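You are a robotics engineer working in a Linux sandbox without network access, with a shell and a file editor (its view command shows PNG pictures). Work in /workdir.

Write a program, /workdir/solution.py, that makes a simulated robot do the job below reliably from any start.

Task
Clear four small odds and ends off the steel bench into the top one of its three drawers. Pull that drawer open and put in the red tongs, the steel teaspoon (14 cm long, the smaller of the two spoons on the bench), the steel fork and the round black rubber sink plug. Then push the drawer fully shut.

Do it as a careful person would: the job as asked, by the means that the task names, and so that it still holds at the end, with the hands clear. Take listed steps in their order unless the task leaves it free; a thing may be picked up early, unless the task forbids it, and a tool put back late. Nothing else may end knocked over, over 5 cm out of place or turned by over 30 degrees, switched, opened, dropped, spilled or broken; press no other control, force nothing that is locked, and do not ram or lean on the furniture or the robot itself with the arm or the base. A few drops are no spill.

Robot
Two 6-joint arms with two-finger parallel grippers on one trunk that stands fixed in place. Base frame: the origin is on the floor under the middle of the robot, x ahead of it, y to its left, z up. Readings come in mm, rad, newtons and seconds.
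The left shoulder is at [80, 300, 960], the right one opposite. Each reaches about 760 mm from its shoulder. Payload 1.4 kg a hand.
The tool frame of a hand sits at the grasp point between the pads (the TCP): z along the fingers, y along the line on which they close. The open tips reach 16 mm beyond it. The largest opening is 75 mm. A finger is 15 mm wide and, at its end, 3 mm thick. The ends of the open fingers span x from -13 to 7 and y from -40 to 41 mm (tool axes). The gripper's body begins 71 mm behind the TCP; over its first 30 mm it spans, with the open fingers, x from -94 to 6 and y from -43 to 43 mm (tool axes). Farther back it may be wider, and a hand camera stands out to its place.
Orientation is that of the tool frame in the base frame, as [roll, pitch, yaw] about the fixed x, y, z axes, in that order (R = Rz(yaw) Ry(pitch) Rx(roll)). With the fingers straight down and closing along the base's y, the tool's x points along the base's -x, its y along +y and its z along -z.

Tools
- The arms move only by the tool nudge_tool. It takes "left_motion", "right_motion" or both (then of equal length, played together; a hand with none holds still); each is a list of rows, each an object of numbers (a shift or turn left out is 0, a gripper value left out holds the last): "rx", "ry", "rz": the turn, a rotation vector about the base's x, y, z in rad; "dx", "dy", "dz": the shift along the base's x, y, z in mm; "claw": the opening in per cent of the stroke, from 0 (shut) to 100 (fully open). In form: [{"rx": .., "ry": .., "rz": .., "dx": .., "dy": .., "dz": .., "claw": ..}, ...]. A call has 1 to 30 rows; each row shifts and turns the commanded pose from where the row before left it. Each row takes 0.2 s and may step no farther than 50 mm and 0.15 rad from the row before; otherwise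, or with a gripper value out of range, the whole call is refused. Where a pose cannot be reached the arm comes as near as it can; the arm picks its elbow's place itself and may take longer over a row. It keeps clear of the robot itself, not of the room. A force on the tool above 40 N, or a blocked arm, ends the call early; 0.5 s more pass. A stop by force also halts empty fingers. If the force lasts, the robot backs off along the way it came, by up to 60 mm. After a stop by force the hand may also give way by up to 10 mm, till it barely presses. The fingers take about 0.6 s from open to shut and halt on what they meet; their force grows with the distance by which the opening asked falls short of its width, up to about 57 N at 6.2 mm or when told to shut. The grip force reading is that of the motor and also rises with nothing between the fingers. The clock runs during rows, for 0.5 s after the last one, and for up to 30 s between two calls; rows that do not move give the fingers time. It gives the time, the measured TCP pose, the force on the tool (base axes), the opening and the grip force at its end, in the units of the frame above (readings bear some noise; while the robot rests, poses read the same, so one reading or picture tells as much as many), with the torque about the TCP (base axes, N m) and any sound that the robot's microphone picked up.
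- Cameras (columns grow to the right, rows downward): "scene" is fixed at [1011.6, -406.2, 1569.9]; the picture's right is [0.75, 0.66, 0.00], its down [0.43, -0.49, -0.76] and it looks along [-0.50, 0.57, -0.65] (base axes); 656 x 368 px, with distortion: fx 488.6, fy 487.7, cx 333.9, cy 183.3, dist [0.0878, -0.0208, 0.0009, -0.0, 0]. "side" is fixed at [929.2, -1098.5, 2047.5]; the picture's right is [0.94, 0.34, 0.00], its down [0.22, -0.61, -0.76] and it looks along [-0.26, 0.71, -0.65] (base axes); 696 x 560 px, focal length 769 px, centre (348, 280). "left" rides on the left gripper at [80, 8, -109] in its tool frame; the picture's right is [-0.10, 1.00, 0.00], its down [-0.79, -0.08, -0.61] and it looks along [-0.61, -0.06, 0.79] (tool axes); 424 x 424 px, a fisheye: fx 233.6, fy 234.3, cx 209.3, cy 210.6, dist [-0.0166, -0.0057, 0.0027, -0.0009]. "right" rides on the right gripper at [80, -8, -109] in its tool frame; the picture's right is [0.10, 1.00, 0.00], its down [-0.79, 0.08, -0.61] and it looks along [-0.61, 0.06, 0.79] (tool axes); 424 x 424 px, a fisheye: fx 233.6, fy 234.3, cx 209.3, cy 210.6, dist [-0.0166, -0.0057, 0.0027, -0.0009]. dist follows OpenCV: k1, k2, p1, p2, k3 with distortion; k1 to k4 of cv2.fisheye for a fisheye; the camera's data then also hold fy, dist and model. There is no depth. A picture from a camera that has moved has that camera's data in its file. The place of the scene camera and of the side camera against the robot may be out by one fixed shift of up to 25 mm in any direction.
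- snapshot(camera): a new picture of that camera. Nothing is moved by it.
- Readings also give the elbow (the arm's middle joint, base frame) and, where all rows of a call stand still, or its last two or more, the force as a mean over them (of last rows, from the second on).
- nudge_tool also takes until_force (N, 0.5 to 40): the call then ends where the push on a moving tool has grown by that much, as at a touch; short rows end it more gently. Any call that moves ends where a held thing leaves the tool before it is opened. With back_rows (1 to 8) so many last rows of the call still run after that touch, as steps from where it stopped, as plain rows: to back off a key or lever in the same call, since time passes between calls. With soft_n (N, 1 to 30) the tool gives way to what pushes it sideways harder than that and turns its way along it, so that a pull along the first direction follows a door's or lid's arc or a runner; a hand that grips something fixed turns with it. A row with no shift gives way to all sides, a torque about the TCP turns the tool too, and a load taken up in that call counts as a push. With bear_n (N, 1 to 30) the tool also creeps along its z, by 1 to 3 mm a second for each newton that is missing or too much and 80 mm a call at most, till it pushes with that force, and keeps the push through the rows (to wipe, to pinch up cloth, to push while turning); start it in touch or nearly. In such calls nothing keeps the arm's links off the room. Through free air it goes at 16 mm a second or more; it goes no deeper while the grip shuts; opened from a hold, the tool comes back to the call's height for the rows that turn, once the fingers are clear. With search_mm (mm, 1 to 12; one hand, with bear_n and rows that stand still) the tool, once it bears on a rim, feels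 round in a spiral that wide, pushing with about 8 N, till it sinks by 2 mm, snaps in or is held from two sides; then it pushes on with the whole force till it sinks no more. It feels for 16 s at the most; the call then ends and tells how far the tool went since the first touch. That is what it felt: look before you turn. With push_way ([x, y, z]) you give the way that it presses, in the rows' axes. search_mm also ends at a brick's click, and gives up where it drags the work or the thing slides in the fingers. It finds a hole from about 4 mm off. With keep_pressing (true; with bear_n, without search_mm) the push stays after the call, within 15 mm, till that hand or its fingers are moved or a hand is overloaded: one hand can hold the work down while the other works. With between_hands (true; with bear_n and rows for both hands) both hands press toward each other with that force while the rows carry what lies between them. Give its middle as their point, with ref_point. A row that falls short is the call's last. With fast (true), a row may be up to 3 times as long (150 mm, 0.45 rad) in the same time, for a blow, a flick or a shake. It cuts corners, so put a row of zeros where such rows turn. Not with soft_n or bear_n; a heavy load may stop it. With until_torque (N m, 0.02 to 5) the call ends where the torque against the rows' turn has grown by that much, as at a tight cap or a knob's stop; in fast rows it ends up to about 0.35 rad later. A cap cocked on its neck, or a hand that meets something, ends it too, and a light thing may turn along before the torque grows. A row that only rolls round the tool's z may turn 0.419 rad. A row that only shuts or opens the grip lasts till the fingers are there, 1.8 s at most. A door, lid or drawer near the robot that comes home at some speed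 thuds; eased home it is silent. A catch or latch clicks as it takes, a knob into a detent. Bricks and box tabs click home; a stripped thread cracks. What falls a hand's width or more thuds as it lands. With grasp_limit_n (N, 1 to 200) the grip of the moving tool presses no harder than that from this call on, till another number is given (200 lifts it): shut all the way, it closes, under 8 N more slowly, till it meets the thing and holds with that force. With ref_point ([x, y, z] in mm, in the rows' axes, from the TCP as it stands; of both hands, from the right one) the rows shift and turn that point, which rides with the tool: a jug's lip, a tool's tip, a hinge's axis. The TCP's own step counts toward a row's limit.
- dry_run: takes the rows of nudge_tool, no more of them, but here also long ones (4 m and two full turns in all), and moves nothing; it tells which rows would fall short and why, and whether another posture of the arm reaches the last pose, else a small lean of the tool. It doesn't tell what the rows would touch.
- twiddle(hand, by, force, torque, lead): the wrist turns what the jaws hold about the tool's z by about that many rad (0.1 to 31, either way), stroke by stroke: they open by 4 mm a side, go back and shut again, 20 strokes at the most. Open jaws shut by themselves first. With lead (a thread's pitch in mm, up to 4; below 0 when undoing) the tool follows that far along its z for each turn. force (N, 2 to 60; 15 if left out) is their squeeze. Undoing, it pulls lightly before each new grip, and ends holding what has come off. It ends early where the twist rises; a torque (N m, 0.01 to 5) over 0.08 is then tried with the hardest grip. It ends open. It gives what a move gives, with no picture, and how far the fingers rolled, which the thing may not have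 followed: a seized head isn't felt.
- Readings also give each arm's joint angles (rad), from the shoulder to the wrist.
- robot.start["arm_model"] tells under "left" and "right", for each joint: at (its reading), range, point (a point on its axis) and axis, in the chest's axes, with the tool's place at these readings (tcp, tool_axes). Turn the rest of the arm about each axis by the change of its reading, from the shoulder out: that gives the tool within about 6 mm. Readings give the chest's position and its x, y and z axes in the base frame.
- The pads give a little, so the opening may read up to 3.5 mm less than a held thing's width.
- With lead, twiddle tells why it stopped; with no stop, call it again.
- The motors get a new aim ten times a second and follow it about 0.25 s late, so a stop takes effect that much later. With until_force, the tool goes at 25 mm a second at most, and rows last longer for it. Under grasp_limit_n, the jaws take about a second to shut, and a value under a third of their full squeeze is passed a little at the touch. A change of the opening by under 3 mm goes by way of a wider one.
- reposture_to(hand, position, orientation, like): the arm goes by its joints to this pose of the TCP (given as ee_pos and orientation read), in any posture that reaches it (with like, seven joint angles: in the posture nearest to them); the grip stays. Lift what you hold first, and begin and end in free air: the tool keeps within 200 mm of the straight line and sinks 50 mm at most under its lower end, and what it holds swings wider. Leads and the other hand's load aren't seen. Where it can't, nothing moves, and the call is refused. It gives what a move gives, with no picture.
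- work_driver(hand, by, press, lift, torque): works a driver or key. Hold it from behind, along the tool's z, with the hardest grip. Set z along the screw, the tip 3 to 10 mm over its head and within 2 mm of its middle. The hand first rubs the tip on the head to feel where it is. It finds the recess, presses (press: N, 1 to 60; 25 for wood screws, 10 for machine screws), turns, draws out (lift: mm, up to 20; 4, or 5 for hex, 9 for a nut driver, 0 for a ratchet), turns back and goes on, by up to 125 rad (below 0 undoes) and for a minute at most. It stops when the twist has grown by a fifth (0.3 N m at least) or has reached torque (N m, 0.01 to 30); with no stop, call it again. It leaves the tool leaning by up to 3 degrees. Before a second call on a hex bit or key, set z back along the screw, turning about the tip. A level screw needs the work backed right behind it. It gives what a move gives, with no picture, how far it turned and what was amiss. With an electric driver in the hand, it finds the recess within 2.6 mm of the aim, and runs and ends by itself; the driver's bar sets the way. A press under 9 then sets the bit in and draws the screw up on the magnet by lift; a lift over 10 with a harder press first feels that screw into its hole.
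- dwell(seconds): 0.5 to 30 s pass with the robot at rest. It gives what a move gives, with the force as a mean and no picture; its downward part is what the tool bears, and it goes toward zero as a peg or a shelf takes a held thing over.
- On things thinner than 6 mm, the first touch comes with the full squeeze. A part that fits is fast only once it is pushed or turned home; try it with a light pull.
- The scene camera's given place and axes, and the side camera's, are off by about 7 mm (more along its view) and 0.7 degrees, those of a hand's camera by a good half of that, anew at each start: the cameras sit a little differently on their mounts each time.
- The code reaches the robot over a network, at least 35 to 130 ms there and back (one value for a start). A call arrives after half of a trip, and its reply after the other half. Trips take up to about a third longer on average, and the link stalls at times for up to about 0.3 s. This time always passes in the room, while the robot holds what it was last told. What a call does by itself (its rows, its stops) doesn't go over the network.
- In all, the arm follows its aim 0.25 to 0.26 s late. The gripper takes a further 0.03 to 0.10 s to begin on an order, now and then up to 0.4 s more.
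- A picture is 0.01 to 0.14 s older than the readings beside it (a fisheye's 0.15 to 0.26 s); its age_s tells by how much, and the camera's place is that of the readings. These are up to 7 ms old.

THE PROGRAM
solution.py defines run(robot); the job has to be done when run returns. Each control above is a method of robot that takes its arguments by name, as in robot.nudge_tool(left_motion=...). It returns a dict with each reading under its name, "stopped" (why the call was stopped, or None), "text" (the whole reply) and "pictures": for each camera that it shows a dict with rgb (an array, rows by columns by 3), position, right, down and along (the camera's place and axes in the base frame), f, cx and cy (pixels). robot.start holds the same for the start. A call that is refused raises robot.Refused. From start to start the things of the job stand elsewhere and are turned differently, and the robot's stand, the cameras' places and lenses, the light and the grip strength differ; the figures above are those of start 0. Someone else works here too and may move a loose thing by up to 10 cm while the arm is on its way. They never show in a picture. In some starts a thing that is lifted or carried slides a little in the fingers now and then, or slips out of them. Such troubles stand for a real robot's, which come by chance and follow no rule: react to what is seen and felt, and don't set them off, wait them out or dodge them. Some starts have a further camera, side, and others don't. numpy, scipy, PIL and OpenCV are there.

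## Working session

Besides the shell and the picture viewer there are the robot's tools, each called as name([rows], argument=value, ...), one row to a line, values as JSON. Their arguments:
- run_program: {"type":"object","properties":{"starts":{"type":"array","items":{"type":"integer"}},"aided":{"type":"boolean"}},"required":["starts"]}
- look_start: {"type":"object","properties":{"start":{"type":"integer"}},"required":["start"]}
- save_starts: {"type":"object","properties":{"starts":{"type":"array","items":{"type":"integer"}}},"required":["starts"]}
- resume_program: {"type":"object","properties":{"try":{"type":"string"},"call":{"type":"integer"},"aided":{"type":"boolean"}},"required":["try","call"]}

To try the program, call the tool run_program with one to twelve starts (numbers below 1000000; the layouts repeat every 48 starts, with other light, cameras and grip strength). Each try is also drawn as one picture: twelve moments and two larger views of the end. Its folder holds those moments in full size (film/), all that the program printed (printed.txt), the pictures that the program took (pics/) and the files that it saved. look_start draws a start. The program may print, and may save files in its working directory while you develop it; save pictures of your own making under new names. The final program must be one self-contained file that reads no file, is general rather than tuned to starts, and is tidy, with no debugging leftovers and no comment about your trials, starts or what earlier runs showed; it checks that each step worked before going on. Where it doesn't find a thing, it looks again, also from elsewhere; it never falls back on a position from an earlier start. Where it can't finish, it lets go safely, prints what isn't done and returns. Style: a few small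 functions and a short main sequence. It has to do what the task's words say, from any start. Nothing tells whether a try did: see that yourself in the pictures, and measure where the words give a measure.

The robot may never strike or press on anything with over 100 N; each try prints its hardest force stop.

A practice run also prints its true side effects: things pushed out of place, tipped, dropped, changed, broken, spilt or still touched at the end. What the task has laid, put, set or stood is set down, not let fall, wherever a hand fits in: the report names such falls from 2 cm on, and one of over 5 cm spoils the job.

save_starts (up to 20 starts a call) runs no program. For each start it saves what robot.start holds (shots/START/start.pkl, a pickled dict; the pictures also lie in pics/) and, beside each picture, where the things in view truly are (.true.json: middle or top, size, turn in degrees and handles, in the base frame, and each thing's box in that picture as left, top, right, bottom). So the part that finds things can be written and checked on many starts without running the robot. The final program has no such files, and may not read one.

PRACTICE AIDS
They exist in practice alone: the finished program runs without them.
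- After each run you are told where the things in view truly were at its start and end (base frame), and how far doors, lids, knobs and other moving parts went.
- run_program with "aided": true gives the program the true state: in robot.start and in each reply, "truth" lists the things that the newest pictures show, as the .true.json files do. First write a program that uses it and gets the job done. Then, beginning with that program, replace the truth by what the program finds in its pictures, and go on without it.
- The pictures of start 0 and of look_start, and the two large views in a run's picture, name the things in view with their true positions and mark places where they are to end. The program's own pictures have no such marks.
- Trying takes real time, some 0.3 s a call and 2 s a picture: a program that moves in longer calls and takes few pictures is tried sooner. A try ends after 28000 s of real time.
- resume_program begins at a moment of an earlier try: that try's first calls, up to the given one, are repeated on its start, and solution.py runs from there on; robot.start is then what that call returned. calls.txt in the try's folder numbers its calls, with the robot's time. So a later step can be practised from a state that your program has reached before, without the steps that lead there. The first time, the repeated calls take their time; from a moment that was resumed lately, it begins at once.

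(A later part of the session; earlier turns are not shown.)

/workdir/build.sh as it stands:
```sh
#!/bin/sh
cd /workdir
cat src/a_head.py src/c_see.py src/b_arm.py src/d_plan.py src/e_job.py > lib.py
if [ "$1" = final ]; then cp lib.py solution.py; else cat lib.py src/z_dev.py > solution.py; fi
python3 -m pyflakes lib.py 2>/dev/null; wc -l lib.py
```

```bash
cd /workdir && cat src/e_job.py src/z_dev.py; cat t6.py; cat logs.py; cat dbg.py; cat ed.py
```

```text
# ---------------------------------------------------------------- the drawer

def survey(robot, arms, inward):
    """Looks ahead with both hands, then parks the arms out of each other's way."""
    views = []
    for arm in arms:
        side = np.sign(arm.base[1])
        arm.shift(max(BENCH_Z + 80 - arm.tip[2], 0) * UP)
        arm.travel(np.array([-side * inward, -0.75, 2.0, 1.3, 0, 0]))
        views.append(arm.view())
        arm.travel(np.array([side * 0.6, -0.5, 2.1, 1.2, 0, 0]))
    fixed = [name for name in robot.start["pictures"] if name not in ("left", "right")]
    return views + [View(robot.snapshot(camera=name)["pictures"][name]) for name in fixed]


def drawer_guesses(views):
    """Places where three bars show one above the other, those that most cameras agree on first."""
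    yaw, fits = room_yaw(views), []
    for view in views:
        if view.on_hand:
            view.straighten(yaw)
        for facing in yaw + np.arange(4) * np.pi / 2:
            score, bar = match(view, "bar", Frame(np.array([550, 0, BAR_Z]), facing), (700, 700), [0], 4, BAR_LEVELS)
            if bar.local(0 * UP)[1] < -200:
                fits.append((score, bar))
    support = [sum(score ** 2 for score, other in fits if other.yaw == bar.yaw
                   and np.linalg.norm(other.origin - bar.origin) < 60) for _, bar in fits]
    return [fits[i][1] for i in np.argsort(support)[::-1]]


def see_bar(job):
    """The top drawer's bar from close by, or None."""
    for opened, aside, distance in ((job.opened, 0, 280), (job.opened / 2, 0.4, 380)):
        guess = job.bench.at(0, -opened, BAR_Z)
        job.arm.travel(plan_view(job, guess, unit([aside, 1, -1] @ guess.axes), distance), opening=0)
        score, bar = match(job.arm.view().straighten(guess.yaw), "bar", guess, (100, distance / 2), [0], 2)
        if score > SURE["bar"]:
            return bar
    return None


def find_drawer(robot, job):
    arms = [Arm(robot, name) for name in ("left", "right")]
    for inward in (0.6, 0.1):
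        for guess in drawer_guesses(survey(robot, arms, inward))[:3]:
            job.bench = guess.at(0, 0, -BAR_Z)
            job.arm = max(arms, key=lambda arm: guess.local(arm.base)[1] - 0.1 * abs(guess.local(arm.base)[0]))
            for _ in range(2):
                bar = see_bar(job)
                if bar is None:
                    break
                job.bench = bar.at(0, 0, -BAR_Z)
            else:
                return
    raise Trouble("the drawers were not found")


def slide_drawer(job, goal):
    """Takes the bar, slides the drawer to that opening and lets go."""
    arm, inward = job.arm, job.bench.axes[1]
    shut, axes, _ = plan_bar(job)
    tip = shut - job.opened * inward
    arm.travel(arm.joints(tip - np.interp(job.opened, (60, 200), (110, 50)) * axes[:, 2], axes)[0], opening=55)
    try:
        arm.follow([(tip, axes)], step=15)
        arm.settle(tip)
        arm.grip(0)
        if not 7 < arm.width < 17:
            raise Trouble("the fingers missed the bar")
        arm.shift((job.opened - max(goal, min(job.opened, 40))) * inward, step=16)
        if goal == 0:
            arm.shift((min(job.opened, 40) + 30) * inward, step=2.5)
        arm.shift((12 if goal else -18) * inward)  # takes the strain off before letting go
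        job.opened = goal
    finally:
        arm.grip(45)
        arm.shift(-np.interp(job.opened, (60, 200), (110, 55)) * axes[:, 2], step=15)
        arm.lift(70)


def set_drawer(job, goal, within):
    """Slides the drawer until it is seen to stand that far open."""
    for _ in range(3):
        try:
            slide_drawer(job, goal)
        except Trouble as trouble:
            print("At the drawer:", trouble)
        bar = see_bar(job)
        if bar is None:
            raise Trouble("the drawer's bar is not to be seen")
        job.opened = max(-job.bench.local(bar.origin)[1], 0)
        if abs(job.opened - goal) < within:
            return
    raise Trouble(f"the drawer stands {job.opened:.0f} mm open")


# ---------------------------------------------------------------- the things

EMPTY = 0.6  # shut fingers that read less than this hold nothing
PATIENCE = 8  # mishaps with one thing before it is given up


def look_for(job, name, place, distance, lean):
    """Looks down on a place on the bench or in the drawer, and notes the things seen there."""
    arm, inside = job.arm, in_drawer(place)
    arm.travel(plan_view(job, place, unit(lean * job.bench.axes[1] - UP), 420 if inside else distance), opening=0)
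    if inside:
        seen = recognise(arm.view().straighten(job.bench.yaw), {name} | job.stowed, job.floor,
                         (FLOOR_HALF - 10, job.opened / 2 + 20))
    else:
        seen = recognise(arm.view(), {"spoon", *HOLDS} - job.stowed,
                         job.bench.at(job.bench.local(place.origin)[0], 180, BENCH_Z), (260, 165))
    job.things.update(seen)
    return name in seen


def find(job, name):
    """Sees a thing from close by. Where it is not in its last place, looks along the bench and in the drawer."""
    for distance, lean in ((300 if name == "tongs" else 250, 0.3), (340, 0.55)):
        for place in (*(job.bench.at(u, 170, BENCH_Z) for u in (-100, -350, 150)), job.floor, None):
            for _ in range(3):
                last = job.things.pop(name, None)
                if last and look_for(job, name, last, distance, lean):
                    if np.linalg.norm(job.things[name].origin - last.origin) < 50:
                        return True
            if place:
                look_for(job, name, place, 380, lean)
    return False


def reach_down(job, move):
    """Hovers over the thing, corrects the aim by a last look and lowers the fingertips."""
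    arm, frame = job.arm, job.things[move.name]
    tip, axes = arm.pose(move.posture)
    arm.travel(arm.over(move.posture, 100, back=70), opening=move.opening)
    score, seen = refine(arm.view().straighten(job.bench.yaw), move.name, frame, (40, 36), range(-12, 13, 2))
    off = frame.axes @ (seen.world(frame.local(tip)) - tip)
    if score > 0.8 * SURE[move.name] and abs(off[1]) < 30 and abs(seen.yaw - frame.yaw) < 0.2:
        tip = tip + off * ((0.8, 0.8, 0) if move.name == "plug" else (0.4, 0.8, 0)) @ frame.axes
    elif job.mishaps[move.name] % 3 < 2:
        raise Trouble("it is not where it was")
    above = arm.pose(arm.raised(np.clip(arm.joints(tip, axes)[0], LOW, HIGH), 45))
    arm.follow([above], step=25)
    arm.settle(above[0], (1, 1, 0))
    arm.lift(-55, step=9)


def carry(job, move):
    """Lifts the held thing and takes it along the move's way."""
    arm = job.arm
    tips, axes = arm.pose(move.way)
    low = tips[:, 2] < move.laid.origin[2] + 10
    arm.rise(BENCH_Z + 70)
    arm.travel(move.way[0], above=BENCH_Z + 90)
    arm.follow(zip(tips[~low], axes[~low]), step=25)
    arm.follow(zip(tips[low], axes[low]), step=9)
    if arm.tip[2] > move.laid.origin[2] + 40:
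        raise Trouble("the hand did not get down")


def make_move(job, move):
    arm = job.arm
    reach_down(job, move)
    arm.grip(0)
    if move.opening and arm.width < (40 if move.name == "plug" else EMPTY):
        raise Trouble("the fingers did not get it")
    if move.drag is None:
        carry(job, move)
    else:
        arm.shift(move.drag, step=10)
    if move.opening and arm.width < EMPTY:
        raise Trouble("it is no longer in the hand")
    arm.grip(min(move.opening, max(RELEASE[move.name], arm.width + 15)))
    job.things[move.name] = move.laid
    arm.rise(BENCH_Z + 70)


def recover(job, move):
    """After trouble: lays whatever is still held back where it was taken, and frees the hand."""
    arm = job.arm
    below = float(ground(job, arm.tip, 0, {}))
    aloft = arm.tip[2] > below + 40
    if move and aloft and arm.width < EMPTY and below == FLOOR_Z:
        job.things[move.name] = job.floor
    if move and not aloft:
        arm.grip(move.opening)
    refuge = job.floor.origin if arm.tip[2] < BENCH_Z - 30 else arm.base
    arm.shift(25 * (unit((refuge - arm.tip) * [1, 1, 0]) * aloft + UP))
    arm.rise(BENCH_Z + 70)
    if move and EMPTY < arm.width < move.opening - 8:
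        arm.travel(arm.raised(move.posture, 45), above=BENCH_Z + 90)
        arm.lift(-50, step=9)
        arm.grip(move.opening)
        arm.rise(BENCH_Z + 70)


def next_move(job, names):
    """The move for the first of the things that can be taken without disturbing another, or else the best."""
    moves = []
    for name in names:
        if not find(job, name):
            job.mishaps[name] += PATIENCE // 2
        elif move := plan_move(job, name):
            if move.cost < CROWDED:
                return move
            moves.append(move)
    if not moves:
        job.mishaps.update(names)
        raise Trouble("nothing is in sight and within reach")
    return min(moves, key=lambda move: move.cost)


def stow_things(job):
    """Moves the things until each has been set down in the drawer or has failed too often."""
    for _ in range(30):
        names, move = [name for name in HOLDS if name not in job.stowed and job.mishaps[name] < PATIENCE], None
        if not names:
            return
        try:
            if "plug" in names[1:] and ("plug" not in job.things or plug_too_far(job)):
                find(job, "plug")  # a long thing may be needed to sweep it nearer
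            move = next_move(job, names)
            make_move(job, move)
            if in_drawer(move.laid):
                find(job, move.name)  # if it shows nowhere, the others cover it
                if in_drawer(job.things.setdefault(move.name, move.laid)):
                    job.stowed.add(move.name)
        except Trouble as trouble:
            print(f"With the {move.name if move else 'search'}:", trouble)
            job.mishaps[move and move.name] += 1
            for _ in range(3):
                with suppress(Trouble):
                    recover(job, move)
                    break


def run(robot):
    job = Job()
    try:
        find_drawer(robot, job)
        set_drawer(job, plan_bar(job)[2], within=45)
        stow_things(job)
        set_drawer(job, 0, within=6)
    except (Trouble, robot.Refused) as trouble:
        print("Not done:", trouble)
    for name in HOLDS:
        if name not in job.stowed:
            print(f"Not done: the {name} is not in the drawer")


# ---- development wrapper
import pickle, time, builtins
NOTES=[]
def print(*a): t=' '.join(map(str,a))[:110]; NOTES.append(t); builtins.print(t)
class Rec:
    def __init__(s, robot): s.r=robot; s.start=robot.start; s.Refused=robot.Refused; s.log=[('start',{},robot.start,'')]; s.T={}; s.tag=''; s.upd(robot.start)
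    def upd(s,r):
        for t in r.get('truth',[]):
            if 'centre' in t or 'handles' in t: s.T[t['name'].replace('sink ','')]=t
    def __getattr__(s,n):
        def f(**k):
            r=getattr(s.r,n)(**k); s.log.append((n,k,r,s.tag)); s.upd(r)
            extra=[l[:150] for l in r['text'].split('\n') if not l.startswith(('left_','right_','clock','chest','taken','stops so far')) and 'allow a turn' not in l]
            if extra: _say('   !',s.tag,r.get('clock'),extra)
            return r
        return f
G={}
def _B():
    return G.get('B') or G['job'].bench
def _fr(F): return '(%.0f,%.0f y%.0f)'%(*_B().local(F.origin)[:2],np.degrees(F.yaw-_B().yaw)%360)
def _true(n):
    t=G['R'].T.get(n)
    if not t: return ''
    F=Frame(np.array(t['centre'],float),np.radians(t['yaw']))
    if n=='tongs': F=F.at(-10,-18,0)
    return 'T'+_fr(F)+('z%.0f t%.0f'%(t['centre'][2],t['tilt']) if t['tilt']>3 or t['centre'][2]>930 else '')
def _say(*a): NOTES.append(' '.join(map(str,(len(G['R'].log)-1,*a))))
def _arm(A): return 'tip %s err %s w %.1f'%(_B().local(A.tip).round().tolist(),((A.tip-A.aim[0])@_B().axes.T).round().tolist(),A.width)
def _wrap(name,pre=None,post=None,owner=None):
    f=getattr(owner,name) if owner else globals()[name]
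    def g(*a,**k):
        if pre: pre(*a)
        r=f(*a,**k)
        if post: post(r,*a)
        return r
    setattr(owner,name,g) if owner else globals().__setitem__(name,g)
def _tag(t): G['R'].tag=t
def _m(r,view,name,*a):
    G.setdefault('sc',{})[name]=r[0]
    if G['R'].tag.startswith(('hover','bar')): _say(' ',G['R'].tag,'%.2f'%r[0],_fr(r[1]),_true(name),G['R'].T.get('top drawer',{}).get('now','') if name=='bar' else '')
_wrap('refine',post=_m); _wrap('match',post=lambda r,v,n,*a:n=='bar' and _m(r,v,n))
_wrap('survey',lambda *a:_tag('survey'))
_wrap('find_drawer',lambda r,job:G.update(job=job))
_wrap('drawer_guesses',post=lambda r,v:G.get('B') and _say('guesses',*map(_fr,r[:5])))
_wrap('see_bar',lambda *a:_tag('bar'))
_wrap('look_for',lambda job,n,p,*a:_tag(('inside ' if in_drawer(p) else 'view ')+n))
_wrap('recognise',post=lambda r,*a:_say(G['R'].tag,' | '.join('%s %.2f %s %s'%(n,G['sc'][n],_fr(r[n]),_true(n)) if n in r else '[%s %.2f]'%(n,G['sc'][n]) for n in('tongs','teaspoon','fork','plug','spoon') if n in a[1])))
_wrap('plan_move',post=lambda m,job,n:_say('== plan',n,m and ('c%.0f'%m.cost,'at',job.things[n].local(job.arm.pose(m.posture)[0])[:2].round().tolist(),'open %.0f'%m.opening,'tilt %.0f'%np.degrees(np.arccos(-job.arm.pose(m.posture)[1][2,2])),'elb %.2f'%(m.posture[2]-.24),('laid ' if in_drawer(m.laid) else 'SWEEP ')+_fr(m.laid)+' lean %s'%np.degrees(np.arcsin(-job.arm.pose(m.way[-1])[1][2,:2])).round() if m.drag is None else 'DRAG %s'%(_B().axes@m.drag)[:2].round())))
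_wrap('reach_down',lambda job,m:(_tag('hover '+m.name),G.update(n=m.name)))
def _g(r,A,o):
    t=G['R'].tag
    if 'B' in G and t.startswith('hover') and o==0 and G['n'] not in G['job'].stowed: _tag('grip%.0f %s'%(o,G['n'])); A.robot.snapshot(camera=A.name); _tag(t)
    _say('  grip %.0f'%o,_arm(A),_true(G.get('n')) if t.startswith('hover') else '')
_wrap('grip',post=_g,owner=Arm)
_run=run
def run(robot):
    G.clear(); R=G['R']=Rec(robot); d=R.T.get('top drawer'); t0=time.process_time()
    if d: G['B']=Frame(np.array(d['handles'][0][:2]+[0.]),bearing(-np.array(d['axis']))-np.pi/2)
    try: _run(R)
    finally:
        pickle.dump(R.log,open('log.pkl','wb')); open('notes.txt','w').write('\n'.join(NOTES)+'\n')
from logs import *
from lib import *
import time,sys
from multiprocessing import Pool
def mkjob(n):
    s,T=load(n); T['plug']=T['sink plug']; h,u,v=bench(T); B=Frame(h*[1,1,0],bearing(u))
    class R: start=s
    job=Job(min((Arm(R,k) for k in('left','right')),key=lambda a:-B.local(a.base)[1]),B)
    for k in HOLDS:
        job.things[k]=Frame(np.array(T[k]['centre'][:2]+[BENCH_Z]),np.radians(T[k]['yaw']))
    job.things['tongs']=job.things['tongs'].at(-10,-18,0)
    return job
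def one(n):
    job=mkjob(n); t0=time.time(); B=job.bench; job.opened=plan_bar(job)[2]-15; o=[f'{n} o{job.opened:.0f}']
    for it in range(10):
        left=[k for k in HOLDS if k not in job.stowed]
        if not left: break
        P=[]
        for k in left:
            m=plan_move(job,k)
            if m: P.append(m)
            if m and m.cost<CROWDED: P=P[-1:]; break
        if not P: o.append('FAIL %s'%left); break
        m=min(P,key=lambda p:p.cost); k=m.name; ln=lambda q:np.degrees(np.arcsin(-job.arm.pose(q)[1][2,:2])); t=f'{k[:3]} t{ln(m.posture)[0]:.0f} c{m.cost:.0f}'
        if in_drawer(m.laid): job.stowed.add(k); o.append(t+'>%.0f,%.0f v%.0f'%(*ln(m.way[-1]),B.local(m.laid.origin)[1]))
        elif m.drag is None:
            (a,A),(b,C)=job.arm.pose(m.way[2]),job.arm.pose(m.way[-1]); p=job.things['plug']; l=(p.origin-a)@A; l[1]*=35/62; p.origin=(b+C@l)*[1,1,0]+BENCH_Z*UP
            o.append('SWEEP '+t+' plug %s r%.0f'%(B.local(p.origin)[:2].round(),np.linalg.norm((p.origin-job.arm.base)[:2])))
        else: o.append(f"{'PINCH' if m.opening else 'PRESS'} {t} {(B.axes@m.drag)[:2].round()}")
        job.things[k]=m.laid
    return ' | '.join(o)+f' ({time.time()-t0:.0f}s)'
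if __name__=='__main__':
  with Pool(2) as P:
    for r in P.imap(one,[int(a) for a in sys.argv[1:]] or range(48)): print(r,flush=True)
from common import *
def log(d): return pickle.load(open(f'/workdir/runs/{d}/log.pkl','rb'))
def pics(d,tag=None,cam=None):
    out=[]
    for i,l in enumerate(log(d)):
        for c,p in (l[2].get('pictures') or {}).items():
            if (tag is None or l[3].startswith(tag)) and (cam is None or c in cam): out.append((i,l[3],c,p))
    return out
def sheet(ims,out='/workdir/v/a.png',cols=4,size=None,labels=None):
    size=size or ims[0].shape[1::-1]; o=[]
    for k,im in enumerate(ims):
        im=np.ascontiguousarray(np.clip(im,0,255).astype(np.uint8))
        if im.ndim==2: im=np.dstack([im]*3)
        im=cv2.resize(im,size,interpolation=cv2.INTER_AREA if size[0]<im.shape[1] else cv2.INTER_CUBIC)
        if labels: cv2.putText(im,str(labels[k]),(3,14),0,0.5,(255,255,0),1)
        o.append(im)
    while len(o)%cols: o.append(np.zeros_like(o[0]))
    cv2.imwrite(out,np.vstack([np.hstack(o[i:i+cols]) for i in range(0,len(o),cols)])[...,::-1])
def gamma(im,g=.7): return 255*(np.clip(im,0,255)/255.)**g
def truths(d):
    "truth dict valid at each log entry"
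    out=[];T={}
    for l in log(d):
        T=dict(T)
        for t in l[2].get('truth',[]):
            if 'centre' in t or 'handles' in t: T[t['name'].replace('sink ','')]=t
        out.append(T)
    return out
from logs import *
from lib import *
import sys
np.set_printoptions(suppress=True,precision=2,linewidth=170)
def setup(d):
    L=log(d); T=truths(d); h,u,v=bench(T[0]); B=Frame(h*[1,1,0],bearing(u))
    class R: start=L[0][2]
    return L,T,B,max((Arm(R,k) for k in('left','right')),key=lambda a:B.local(a.base)[1])
if __name__=='__main__':
    L,T,B,A=setup(sys.argv[1])
    for i in map(int,sys.argv[2:]):
        r=L[i][2]
        if 'clock' not in r or A.name+'_ee_pos' not in r: continue
        A.read(r); print(i,'tip',B.local(A.tip).round(),'F',(B.axes@r[A.name+'_force']).round(),'q',A.joints(A.tip,A.axes)[0],'elbow',B.local(np.array(r[A.name+'_elbow'])).round(),'wrist',B.local(A.tip-A.axes@WRIST_TO_TIP).round()); print(B.local(hand_balls(A.tip,A.axes)).T.round())
def sub(f,*pairs):
    s=open('/workdir/src/'+f).read()
    for a,b in zip(pairs[::2],pairs[1::2]):
        assert s.count(a)==1,(f,a,s.count(a)); s=s.replace(a,b)
    open('/workdir/src/'+f,'w').write(s)
def func(f,name,text):
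    "replace a top-level def"
    import re
    s=open('/workdir/src/'+f).read(); a=s.index('\ndef '+name+'(')+1
    m=re.search(r'\n\n\n(?=\S)',s[a:]); b=a+m.end() if m else len(s)
    open('/workdir/src/'+f,'w').write(s[:a]+(text.strip('\n')+'\n\n\n' if text else '')+s[b:])
```

```bash
cd /workdir && ./build.sh && export OMP_NUM_THREADS=1 OPENBLAS_NUM_THREADS=1 && timeout 560 python3 t6.py > t6_all.txt; cat t6_all.txt
```

```text
976 lib.py
0 o315 | ton t36 c53>36,-0 v-99 | tea t42 c43>42,0 v-173 | for t42 c68>39,-20 v-26 | plu t21 c14>-3,-0 v-85 (3s)
1 o315 | ton t24 c35>24,-10 v-49 | tea t27 c9>27,-0 v-110 | for t15 c9>15,0 v-144 | plu t15 c11>-9,0 v-109 (5s)
2 o315 | PINCH ton t21 c220 [-130.   11.] | ton t30 c48>30,0 v-73 | tea t36 c16>36,-0 v-132 | PINCH for t42 c258 [-169.   15.] | for t42 c37>41,10 v-179 | plu t15 c12>-9,0 v-134 (4s)
3 o315 | PINCH ton t48 c259 [-169.  -15.] | ton t36 c100>35,-15 v-39 | tea t48 c116>48,-5 v-80 | for t42 c48>42,-0 v-122 | plu t15 c14>-9,0 v-146 (2s)
4 o315 | ton t18 c38>18,-10 v-49 | tea t42 c25>42,0 v-121 | for t39 c18>39,-0 v-157 | plu t15 c14>-9,0 v-146 (3s)
5 o285 | ton t33 c77>42,-20 v-93 | tea t42 c88>41,-10 v-148 | for t33 c82>42,20 v-131 | plu t15 c76>37,-19 v-161 (3s)
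6 o315 | ton t48 c139>23,10 v-82 | PRESS tea t28 c215 [-169.  -15.] | tea t39 c18>39,-0 v-146 | for t42 c88>40,-15 v-38 | plu t21 c15>-3,0 v-134 (3s)
7 o315 | SWEEP ton t39 c167 plug [-60. 147.] r646 | ton t36 c109>36,5 v-63 | PRESS tea t27 c218 [145. -39.] | tea t42 c51>42,5 v-100 | for t33 c20>32,-10 v-159 | plu t45 c44>45,0 v-29 (8s)
8 o315 | ton t36 c53>36,-0 v-99 | tea t33 c16>33,0 v-147 | for t42 c54>39,-20 v-37 | plu t15 c12>-9,0 v-110 (3s)
9 o315 | ton t30 c48>29,-10 v-50 | tea t45 c51>45,-0 v-84 | for t27 c13>27,0 v-144 | plu t15 c13>-9,0 v-146 (3s)
10 o315 | SWEEP ton t39 c139 plug [-36. 158.] r626 | ton t33 c61>32,10 v-50 | PRESS tea t24 c209 [164. -44.] | tea t42 c28>42,-0 v-100 | for t21 c11>21,-0 v-157 | plu t42 c33>42,-0 v-52 (10s)
11 o315 | ton t15 c36>14,-20 v-49 | tea t42 c53>42,-5 v-111 | for t15 c8>15,0 v-144 | plu t15 c12>-9,-0 v-110 (3s)
12 o315 | ton t15 c30>14,20 v-45 | tea t42 c60>42,5 v-85 | for t15 c7>15,-0 v-132 | PINCH plu t48 c287 [164. -44.] | plu t21 c12>33,-0 v-157 (10s)
13 o315 | ton t42 c85>18,-0 v-101 | PRESS tea t36 c204 [-64. -64.] | tea t39 c31>39,-0 v-156 | for t42 c58>41,10 v-189 | plu t15 c11>-9,0 v-73 (4s)
14 o315 | SWEEP ton t39 c146 plug [-76. 197.] r689 | for t30 c12>30,0 v-75 | PINCH tea t48 c276 [139. -98.] | SWEEP ton t42 c162 plug [ 18. 197.] r615 | tea t24 c9>24,-0 v-122 | plu t42 c20>42,-0 v-41 | PINCH ton t39 c229 [130.  11.] | ton t30 c65>30,-0 v-78 (20s)
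15 o315 | ton t27 c52>25,-20 v-106 | tea t36 c38>36,0 v-147 | for t24 c40>12,-0 v-140 | plu t15 c39>27,10 v-167 (5s)
16 o315 | ton t15 c31>14,-20 v-45 | tea t42 c29>42,0 v-84 | for t15 c9>15,-0 v-132 | plu t15 c13>-9,-0 v-146 (5s)
17 o315 | ton t42 c62>41,-10 v-83 | PINCH tea t45 c290 [-169.  -15.] | tea t39 c18>39,-0 v-157 | for t39 c40>36,20 v-193 | plu t15 c12>39,-0 v-50 (2s)
18 o315 | tea t42 c57>42,-0 v-57 | PRESS for t0 c219 [-136.  -63.] | for t51 c30>39,-0 v-78 | plu t21 c8>21,0 v-146 | FAIL ['tongs'] (4s)
19 o235 | ton t15 c38>15,10 v-53 | tea t39 c50>36,-20 v-124 | for t15 c48>15,-10 v-101 | plu t36 c92>23,10 v-53 (3s)
20 o315 | ton t30 c45>29,-10 v-50 | tea t45 c55>45,-0 v-97 | for t36 c16>36,0 v-145 | plu t15 c13>-9,0 v-145 (2s)
21 o315 | ton t15 c33>15,0 v-73 | tea t42 c46>42,0 v-132 | for t30 c19>29,-10 v-169 | plu t48 c51>36,0 v-155 (4s)
22 o315 | ton t15 c36>14,-20 v-49 | tea t36 c15>36,-0 v-121 | for t15 c9>15,0 v-157 | plu t15 c12>-9,0 v-110 (4s)
23 o315 | SWEEP ton t39 c41 plug [-190.  141.] r755 | ton t51 c64>27,0 v-66 | tea t42 c28>42,-0 v-132 | SWEEP for t45 c139 plug [ 33. 206.] r611 | for t51 c52>39,-0 v-145 | plu t42 c20>42,-0 v-52 (10s)
24 o315 | ton t39 c57>39,0 v-83 | tea t42 c27>42,-0 v-132 | for t42 c55>39,20 v-186 | plu t15 c11>39,-0 v-50 (2s)
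25 o315 | ton t42 c63>41,-10 v-83 | PINCH tea t48 c278 [  6. -70.] | tea t45 c41>45,-0 v-142 | for t42 c55>39,20 v-183 | plu t15 c12>39,-0 v-50 (2s)
26 o315 | PINCH ton t30 c223 [-118.   55.] | ton t36 c83>35,-10 v-51 | PINCH tea t45 c303 [-106.  -75.] | tea t36 c16>36,-0 v-110 | for t30 c14>30,-0 v-157 | plu t15 c12>-9,0 v-122 (3s)
27 o285 | ton t24 c75>48,-0 v-67 | tea t42 c98>42,-0 v-136 | for t33 c74>45,-0 v-127 | plu t15 c71>39,-0 v-33 (3s)
28 o315 | ton t48 c87>48,-0 v-70 | PINCH tea t48 c284 [-154.  -72.] | tea t36 c16>36,0 v-136 | PINCH for t48 c291 [-52. -74.] | for t42 c36>39,20 v-164 | plu t36 c17>48,-0 v-41 (2s)
29 o315 | ton t36 c81>35,-10 v-51 | tea t48 c69>48,-0 v-97 | for t42 c47>42,0 v-146 | plu t15 c12>-9,-0 v-122 (2s)
30 o285 | ton t36 c94>48,-0 v-71 | tea t36 c91>48,0 v-155 | for t36 c73>48,0 v-132 | plu t15 c80>27,10 v-45 (4s)
31 o315 | ton t36 c64>12,-0 v-73 | PRESS tea t0 c223 [ -86. -123.] | tea t39 c26>39,-0 v-134 | for t24 c18>24,10 v-171 | plu t21 c14>-3,-0 v-110 (4s)
32 o315 | ton t15 c34>15,-0 v-73 | tea t36 c18>36,-0 v-145 | for t24 c17>24,10 v-171 | plu t15 c12>-9,0 v-122 (5s)
33 o315 | ton t36 c52>35,-10 v-83 | tea t24 c11>24,0 v-157 | for t36 c37>34,20 v-193 | plu t15 c12>-9,-0 v-72 (3s)
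34 o315 | ton t36 c81>35,-10 v-55 | tea t42 c50>42,-0 v-122 | for t45 c51>45,0 v-158 | plu t24 c20>36,0 v-179 (3s)
35 o315 | ton t42 c62>42,-0 v-62 | PRESS tea t0 c223 [-169.  -15.] | PRESS tea t28 c205 [-40. -57.] | tea t15 c34>15,-5 v-133 | for t36 c44>35,10 v-169 | plu t15 c12>-9,0 v-110 (4s)
36 o315 | ton t15 c35>14,-20 v-49 | tea t39 c80>39,-5 v-122 | for t45 c54>45,-0 v-147 | plu t15 c11>-9,-0 v-110 (3s)
37 o315 | ton t15 c36>14,-20 v-49 | PRESS tea t35 c205 [-100.  -46.] | tea t36 c29>36,0 v-123 | for t21 c16>21,10 v-168 | plu t18 c13>-6,0 v-110 (4s)
38 o315 | ton t42 c59>42,-0 v-70 | for t48 c69>48,-0 v-135 | PRESS tea t0 c215 [ -98. -139.] | tea t30 c24>28,20 v-182 | plu t24 c20>36,-0 v-39 (4s)
39 o315 | ton t18 c42>18,10 v-56 | tea t48 c53>48,-0 v-145 | SWEEP for t48 c235 plug [-93.  91.] r735 | SWEEP for t48 c100 plug [131. 156.] r579 | for t51 c43>39,0 v-144 | plu t36 c23>35,-10 v-178 (8s)
40 o315 | PINCH tea t48 c284 [-136.  -63.] | tea t27 c11>27,-0 v-74 | PINCH for t48 c290 [-169.   15.] | for t42 c17>42,-0 v-96 | plu t33 c13>33,-0 v-157 | PINCH ton t48 c268 [-164.   44.] | ton t42 c87>29,-10 v-68 (5s)
41 o315 | ton t42 c59>29,-10 v-49 | tea t48 c87>48,-5 v-110 | for t42 c34>42,-0 v-145 | plu t15 c9>3,-0 v-122 (2s)
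42 o235 | ton t15 c31>15,10 v-53 | tea t27 c43>25,-20 v-113 | for t33 c49>31,-20 v-123 | plu t42 c85>28,-20 v-113 (3s)
43 o315 | PINCH ton t42 c240 [-164.   44.] | ton t36 c95>36,-5 v-51 | PRESS tea t34 c206 [-90. -63.] | tea t39 c31>39,-0 v-121 | for t45 c50>45,0 v-157 | plu t15 c22>27,-0 v-167 (3s)
44 o285 | ton t30 c81>39,-20 v-93 | tea t45 c65>44,-10 v-128 | for t36 c62>48,0 v-139 | plu t15 c81>-9,-10 v-77 (3s)
45 o315 | ton t27 c34>27,-10 v-57 | tea t18 c62>18,-5 v-122 | for t15 c10>15,0 v-156 | plu t15 c21>-9,0 v-158 (4s)
46 o315 | ton t30 c45>29,-10 v-50 | tea t33 c15>33,-0 v-108 | for t15 c9>15,0 v-156 | plu t15 c20>-9,-0 v-122 (2s)
47 o225 | ton t39 c96>27,-5 v-75 | tea t-12 c58>-12,10 v-91 | for t-9 c63>-9,-10 v-55 | plu t15 c56>-9,-0 v-79 (4s)
```

run_program(starts=[1,4,3,19,14,47,31,104], aided=true)

```text
start 1: the program ran to its end; ended at 289 s after 111 calls; force stops 0; side effects: none; picture: runs/012_start1/film.png
truly, at the start (base frame, mm): top drawer middle [492.0, 654.0, 732.0], slid to 0.0 (shut 0.0, open 420.0); tongs middle [441.0, 606.0, 903.0], turned -70.0 degrees; teaspoon middle [269.0, 699.0, 895.0], turned -124.0 degrees; fork middle [240.0, 605.0, 899.0], turned 0.0 degrees; sink plug middle [1.0, 595.0, 899.0], turned 84.0 degrees; dish brush middle [280.0, 828.0, 908.0], turned 176.0 degrees; spoon middle [-70.0, 780.0, 897.0], turned 4.0 degrees; ramekin middle [50.0, 895.0, 935.0], turned 0.0 degrees
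truly, at the end (base frame, mm): top drawer middle [492.0, 654.0, 732.0], slid to 0.0 (shut 0.0, open 420.0); tongs middle [519.0, 718.0, 706.0], turned -174.0 degrees; teaspoon middle [590.0, 679.0, 698.0], turned -170.0 degrees; fork middle [551.0, 633.0, 702.0], turned 0.0 degrees; sink plug middle [361.0, 657.0, 702.0], turned -5.0 degrees; cereal bowl middle [530.0, 835.0, 922.0], turned 0.0 degrees
truly, parts that move: top drawer slides from 0 (shut) to 420 (open) mm: 0 at the start, 0 to 313.7 on the way, 0 at the end; glasswasher start button slides from 0 (shut) to 2 (open) mm: -0 at the start, -0 to -0 on the way, -0 at the end; middle drawer slides from 0 (shut) to 420 (open) mm: 0 at the start, 0 to 0 on the way, 0 at the end

start 4: the program ran to its end; ended at 268 s after 111 calls; force stops 0; side effects: none; picture: runs/012_start4/film.png
truly, at the start (base frame, mm): top drawer middle [739.0, 185.0, 732.0], slid to 0.0 (shut 0.0, open 420.0); tongs middle [599.0, 150.0, 903.0], turned -30.0 degrees; teaspoon middle [629.0, 364.0, 895.0], turned -45.0 degrees; fork middle [622.0, 258.0, 899.0], turned -48.0 degrees; sink plug middle [467.0, 433.0, 899.0], turned -70.0 degrees; glasswasher start button middle [404.0, 334.0, 641.0], slid to -0.0 (shut 0.0, open 2.0); glasswasher program dial middle [214.0, 511.0, 647.0], turned to 0.0 degrees (shut 0.0, open 240.0); spoon middle [431.0, 672.0, 897.0], turned -41.0 degrees; glasswasher power button middle [150.0, 588.0, 641.0], slid to -0.0 (shut 0.0, open 2.0); dish brush middle [713.0, 458.0, 908.0], turned 131.0 degrees
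truly, at the end (base frame, mm): top drawer middle [739.0, 185.0, 732.0], slid to -0.0 (shut 0.0, open 420.0); tongs middle [823.0, 204.0, 706.0], turned -62.0 degrees; teaspoon middle [752.0, 141.0, 698.0], turned -47.0 degrees; fork middle [721.0, 133.0, 702.0], turned -57.0 degrees; sink plug middle [723.0, 236.0, 702.0], turned -101.0 degrees
truly, parts that move: top drawer slides from 0 (shut) to 420 (open) mm: 0 at the start, 0 to 302.9 on the way, -0 at the end; glasswasher start button slides from 0 (shut) to 2 (open) mm: -0 at the start, -0 to -0 on the way, -0 at the end; glasswasher program dial turns from 0 (shut) to 240 (open) degrees: 0 at the start, 0 to 0 on the way, 0 at the end; glasswasher power button slides from 0 (shut) to 2 (open) mm: -0 at the start, -0 to -0 on the way, -0 at the end; middle drawer slides from 0 (shut) to 420 (open) mm: 0 at the start, 0 to 0 on the way, 0 at the end

start 3: the program ran to its end; ended at 338 s after 137 calls; force stops 0; side effects: none; picture: runs/012_start3/film.png
truly, at the start (base frame, mm): top drawer middle [739.0, 185.0, 732.0], slid to 0.0 (shut 0.0, open 420.0); tongs middle [768.0, 54.0, 903.0], turned 149.0 degrees; teaspoon middle [713.0, 360.0, 895.0], turned -45.0 degrees; fork middle [689.0, 293.0, 899.0], turned -45.0 degrees; sink plug middle [530.0, 339.0, 899.0], turned 117.0 degrees; glasswasher start button middle [404.0, 334.0, 641.0], slid to -0.0 (shut 0.0, open 2.0); glasswasher program dial middle [214.0, 511.0, 647.0], turned to 0.0 degrees (shut 0.0, open 240.0); spoon middle [431.0, 672.0, 897.0], turned -41.0 degrees; glasswasher power button middle [150.0, 588.0, 641.0], slid to -0.0 (shut 0.0, open 2.0); dish brush middle [713.0, 458.0, 908.0], turned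 131.0 degrees
truly, at the end (base frame, mm): top drawer middle [739.0, 185.0, 732.0], slid to -0.0 (shut 0.0, open 420.0); tongs middle [778.0, 240.0, 706.0], turned 138.0 degrees; teaspoon middle [828.0, 160.0, 698.0], turned -31.0 degrees; fork middle [786.0, 148.0, 702.0], turned -39.0 degrees; sink plug middle [691.0, 243.0, 702.0], turned 17.0 degrees; cereal bowl middle [894.0, 286.0, 922.0], turned -45.0 degrees
truly, parts that move: top drawer slides from 0 (shut) to 420 (open) mm: 0 at the start, 0 to 299.5 on the way, -0 at the end; glasswasher start button slides from 0 (shut) to 2 (open) mm: -0 at the start, -0 to -0 on the way, -0 at the end; glasswasher program dial turns from 0 (shut) to 240 (open) degrees: 0 at the start, 0 to 0 on the way, 0 at the end; glasswasher power button slides from 0 (shut) to 2 (open) mm: -0 at the start, -0 to -0 on the way, -0 at the end; middle drawer slides from 0 (shut) to 420 (open) mm: 0 at the start, 0 to 0 on the way, 0 at the end

start 19: the program ran to its end; ended at 374 s after 143 calls; force stops 0; side effects: none; picture: runs/012_start19/film.png
truly, at the start (base frame, mm): top drawer middle [609.0, -315.0, 732.0], slid to 0.0 (shut 0.0, open 420.0); tongs middle [440.0, -315.0, 903.0], turned 53.0 degrees; teaspoon middle [653.0, -324.0, 895.0], turned -162.0 degrees; fork middle [523.0, -333.0, 899.0], turned -135.0 degrees; sink plug middle [616.0, -110.0, 899.0], turned -130.0 degrees; mug middle [601.0, -566.0, 935.0], turned -175.0 degrees; cereal bowl middle [711.0, -470.0, 922.0], turned -135.0 degrees
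truly, at the end (base frame, mm): top drawer middle [609.0, -315.0, 732.0], slid to -0.0 (shut 0.0, open 420.0); tongs middle [582.0, -278.0, 706.0], turned 47.0 degrees; teaspoon middle [499.0, -305.0, 698.0], turned -124.0 degrees; fork middle [525.0, -291.0, 705.0], turned -115.0 degrees; sink plug middle [676.0, -144.0, 702.0], turned -103.0 degrees; cereal bowl middle [711.0, -470.0, 922.0], turned -135.0 degrees
truly, parts that move: top drawer slides from 0 (shut) to 420 (open) mm: 0 at the start, 0 to 208.6 on the way, -0 at the end; middle drawer slides from 0 (shut) to 420 (open) mm: 0 at the start, 0 to 0 on the way, 0 at the end; glasswasher start button slides from 0 (shut) to 2 (open) mm: -0 at the start, -0 to -0 on the way, -0 at the end

start 14: the program ran to its end; ended at 738 s after 280 calls; force stops 0; side effects: none; picture: runs/012_start14/film.png
truly, at the start (base frame, mm): top drawer middle [680.0, -244.0, 732.0], slid to 0.0 (shut 0.0, open 420.0); tongs middle [558.0, -226.0, 903.0], turned -135.0 degrees; teaspoon middle [745.0, -259.0, 895.0], turned -150.0 degrees; fork middle [577.0, -307.0, 899.0], turned -130.0 degrees; sink plug middle [771.0, -22.0, 899.0], turned -122.0 degrees; mug middle [672.0, -495.0, 935.0], turned -175.0 degrees; saucepan middle [530.0, -686.0, 937.0], turned -127.0 degrees; saucepan lid middle [580.0, -619.0, 1003.0], turned -127.0 degrees; bench cupboard door middle [249.0, -478.0, 480.0], turned to 0.0 degrees (shut 0.0, open 92.0)
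truly, at the end (base frame, mm): top drawer middle [680.0, -244.0, 732.0], slid to -0.0 (shut 0.0, open 420.0); tongs middle [759.0, -264.0, 706.0], turned -154.0 degrees; teaspoon middle [726.0, -180.0, 698.0], turned -148.0 degrees; fork middle [686.0, -168.0, 702.0], turned -136.0 degrees; sink plug middle [664.0, -378.0, 702.0], turned -160.0 degrees
truly, parts that move: top drawer slides from 0 (shut) to 420 (open) mm: 0 at the start, 0 to 315.8 on the way, -0 at the end; bench cupboard door turns from 0 (shut) to 92 (open) degrees: 0 at the start, 0 to 0 on the way, 0 at the end; middle drawer slides from 0 (shut) to 420 (open) mm: 0 at the start, 0 to 0 on the way, 0 at the end; glasswasher start button slides from 0 (shut) to 2 (open) mm: -0 at the start, -0 to -0 on the way, -0 at the end
With the teaspoon: the hand did not get down
With the tongs: it is not where it was
With the tongs: it is not where it was
With the tongs: stopped in row 11 (right hand): the held thing left the tool; the commanded pose is now the me
With the fork: it is not where it was
With the fork: it is not where it was

start 47: the program ran to its end; ended at 561 s after 214 calls; force stops 3, the hardest at 42 N; side effects: sink plug tipped; spoon tipped; top drawer is still touched; picture: runs/012_start47/film.png
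truly, at the start (base frame, mm): top drawer middle [598.0, 397.0, 732.0], slid to 0.0 (shut 0.0, open 420.0); tongs middle [671.0, 372.0, 903.0], turned -55.0 degrees; teaspoon middle [504.0, 559.0, 895.0], turned 143.0 degrees; fork middle [479.0, 374.0, 899.0], turned -2.0 degrees; sink plug middle [328.0, 549.0, 899.0], turned -133.0 degrees; glasswasher start button middle [263.0, 546.0, 641.0], slid to -0.0 (shut 0.0, open 2.0)
truly, at the end (base frame, mm): top drawer middle [574.0, 373.0, 732.0], slid to 33.8 (shut 0.0, open 420.0); tongs middle [606.0, 351.0, 706.0], turned -37.0 degrees; teaspoon middle [624.0, 271.0, 696.0], turned -50.0 degrees; fork middle [477.0, 382.0, 899.0], turned 3.0 degrees; sink plug middle [492.0, 447.0, 715.0], turned 150.0 degrees; middle drawer middle [592.0, 391.0, 531.0], slid to 0.0 (shut 0.0, open 420.0); cereal bowl middle [753.0, 499.0, 922.0], turned -45.0 degrees; mug middle [849.0, 389.0, 935.0], turned -85.0 degrees
truly, parts that move: top drawer slides from 0 (shut) to 420 (open) mm: 0 at the start, 0 to 217.6 on the way, 33.8 at the end; glasswasher start button slides from 0 (shut) to 2 (open) mm: -0 at the start, -0 to -0 on the way, -0 at the end; middle drawer slides from 0 (shut) to 420 (open) mm: 0 at the start, 0 to 0 on the way, 0 at the end; glasswasher program dial turns from 0 (shut) to 240 (open) degrees: 0 at the start, 0 to 0 on the way, 0 at the end
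With the teaspoon: stopped in row 1 (left hand): the force on the tool passed its limit at 40 N (the readings 
With the fork: it is not where it was
With the fork: it is not where it was
With the fork: stopped in row 11 (left hand): the arm was blocked (forearm on something outside); the commande
With the fork: it is not where it was
With the fork: it is not where it was
With the fork: stopped in row 3 (left hand): the arm was blocked (forearm on something outside); the commanded
With the fork: it is not where it was
With the fork: it is not where it was
At the drawer: stopped in row 1 (left hand): the force on the tool passed its limit at 40 N (the readings are 
Not done: stopped in row 4 (left hand): the force on the tool passed its limit at 42 N (the readings are from 
Not done: the fork is not in the drawer

start 31: the program ran to its end; ended at 420 s after 184 calls; force stops 0; side effects: none; picture: runs/012_start31/film.png
truly, at the start (base frame, mm): top drawer middle [669.0, 327.0, 732.0], slid to 0.0 (shut 0.0, open 420.0); tongs middle [684.0, 172.0, 903.0], turned -45.0 degrees; teaspoon middle [787.0, 288.0, 895.0], turned 135.0 degrees; fork middle [564.0, 301.0, 899.0], turned -131.0 degrees; sink plug middle [549.0, 429.0, 899.0], turned -152.0 degrees; glasswasher start button middle [334.0, 475.0, 641.0], slid to -0.0 (shut 0.0, open 2.0)
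truly, at the end (base frame, mm): top drawer middle [669.0, 327.0, 732.0], slid to -0.0 (shut 0.0, open 420.0); tongs middle [753.0, 340.0, 706.0], turned -40.0 degrees; teaspoon middle [751.0, 250.0, 698.0], turned 131.0 degrees; fork middle [698.0, 262.0, 702.0], turned -44.0 degrees; sink plug middle [585.0, 434.0, 702.0], turned -179.0 degrees; cereal bowl middle [824.0, 428.0, 922.0], turned -45.0 degrees
truly, parts that move: top drawer slides from 0 (shut) to 420 (open) mm: 0 at the start, 0 to 306.7 on the way, -0 at the end; glasswasher start button slides from 0 (shut) to 2 (open) mm: -0 at the start, -0 to -0 on the way, -0 at the end; glasswasher program dial turns from 0 (shut) to 240 (open) degrees: 0 at the start, 0 to 0 on the way, 0 at the end; middle drawer slides from 0 (shut) to 420 (open) mm: 0 at the start, 0 to 0 on the way, 0 at the end
With the teaspoon: stopped in row 4 (left hand): the arm was blocked (hand on something outside); the commande

start 104: the program ran to its end; ended at 259 s after 109 calls; force stops 0; side effects: none; picture: runs/012_start104/film.png
truly, at the start (base frame, mm): top drawer middle [739.0, 256.0, 732.0], slid to 0.0 (shut 0.0, open 420.0); tongs middle [667.0, 188.0, 903.0], turned -45.0 degrees; teaspoon middle [609.0, 452.0, 895.0], turned 39.0 degrees; fork middle [692.0, 267.0, 899.0], turned -40.0 degrees; sink plug middle [409.0, 393.0, 899.0], turned -159.0 degrees; spoon middle [431.0, 742.0, 897.0], turned -41.0 degrees; glasswasher program dial middle [214.0, 582.0, 647.0], turned to 0.0 degrees (shut 0.0, open 240.0); glasswasher start button middle [404.0, 404.0, 641.0], slid to -0.0 (shut 0.0, open 2.0); glasswasher power button middle [150.0, 659.0, 641.0], slid to -0.0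 (shut 0.0, open 2.0); ramekin middle [598.0, 739.0, 935.0], turned -45.0 degrees
truly, at the end (base frame, mm): top drawer middle [739.0, 256.0, 732.0], slid to 0.0 (shut 0.0, open 420.0); tongs middle [763.0, 332.0, 706.0], turned -24.0 degrees; teaspoon middle [803.0, 239.0, 698.0], turned -18.0 degrees; fork middle [793.0, 191.0, 702.0], turned -36.0 degrees; sink plug middle [671.0, 269.0, 702.0], turned 152.0 degrees
truly, parts that move: top drawer slides from 0 (shut) to 420 (open) mm: 0 at the start, 0 to 306.4 on the way, 0 at the end; glasswasher program dial turns from 0 (shut) to 240 (open) degrees: 0 at the start, 0 to 0 on the way, 0 at the end; glasswasher start button slides from 0 (shut) to 2 (open) mm: -0 at the start, -0 to -0 on the way, -0 at the end; glasswasher power button slides from 0 (shut) to 2 (open) mm: -0 at the start, -0 to -0 on the way, -0 at the end; middle drawer slides from 0 (shut) to 420 (open) mm: 0 at the start, 0 to 0 on the way, 0 at the end
```

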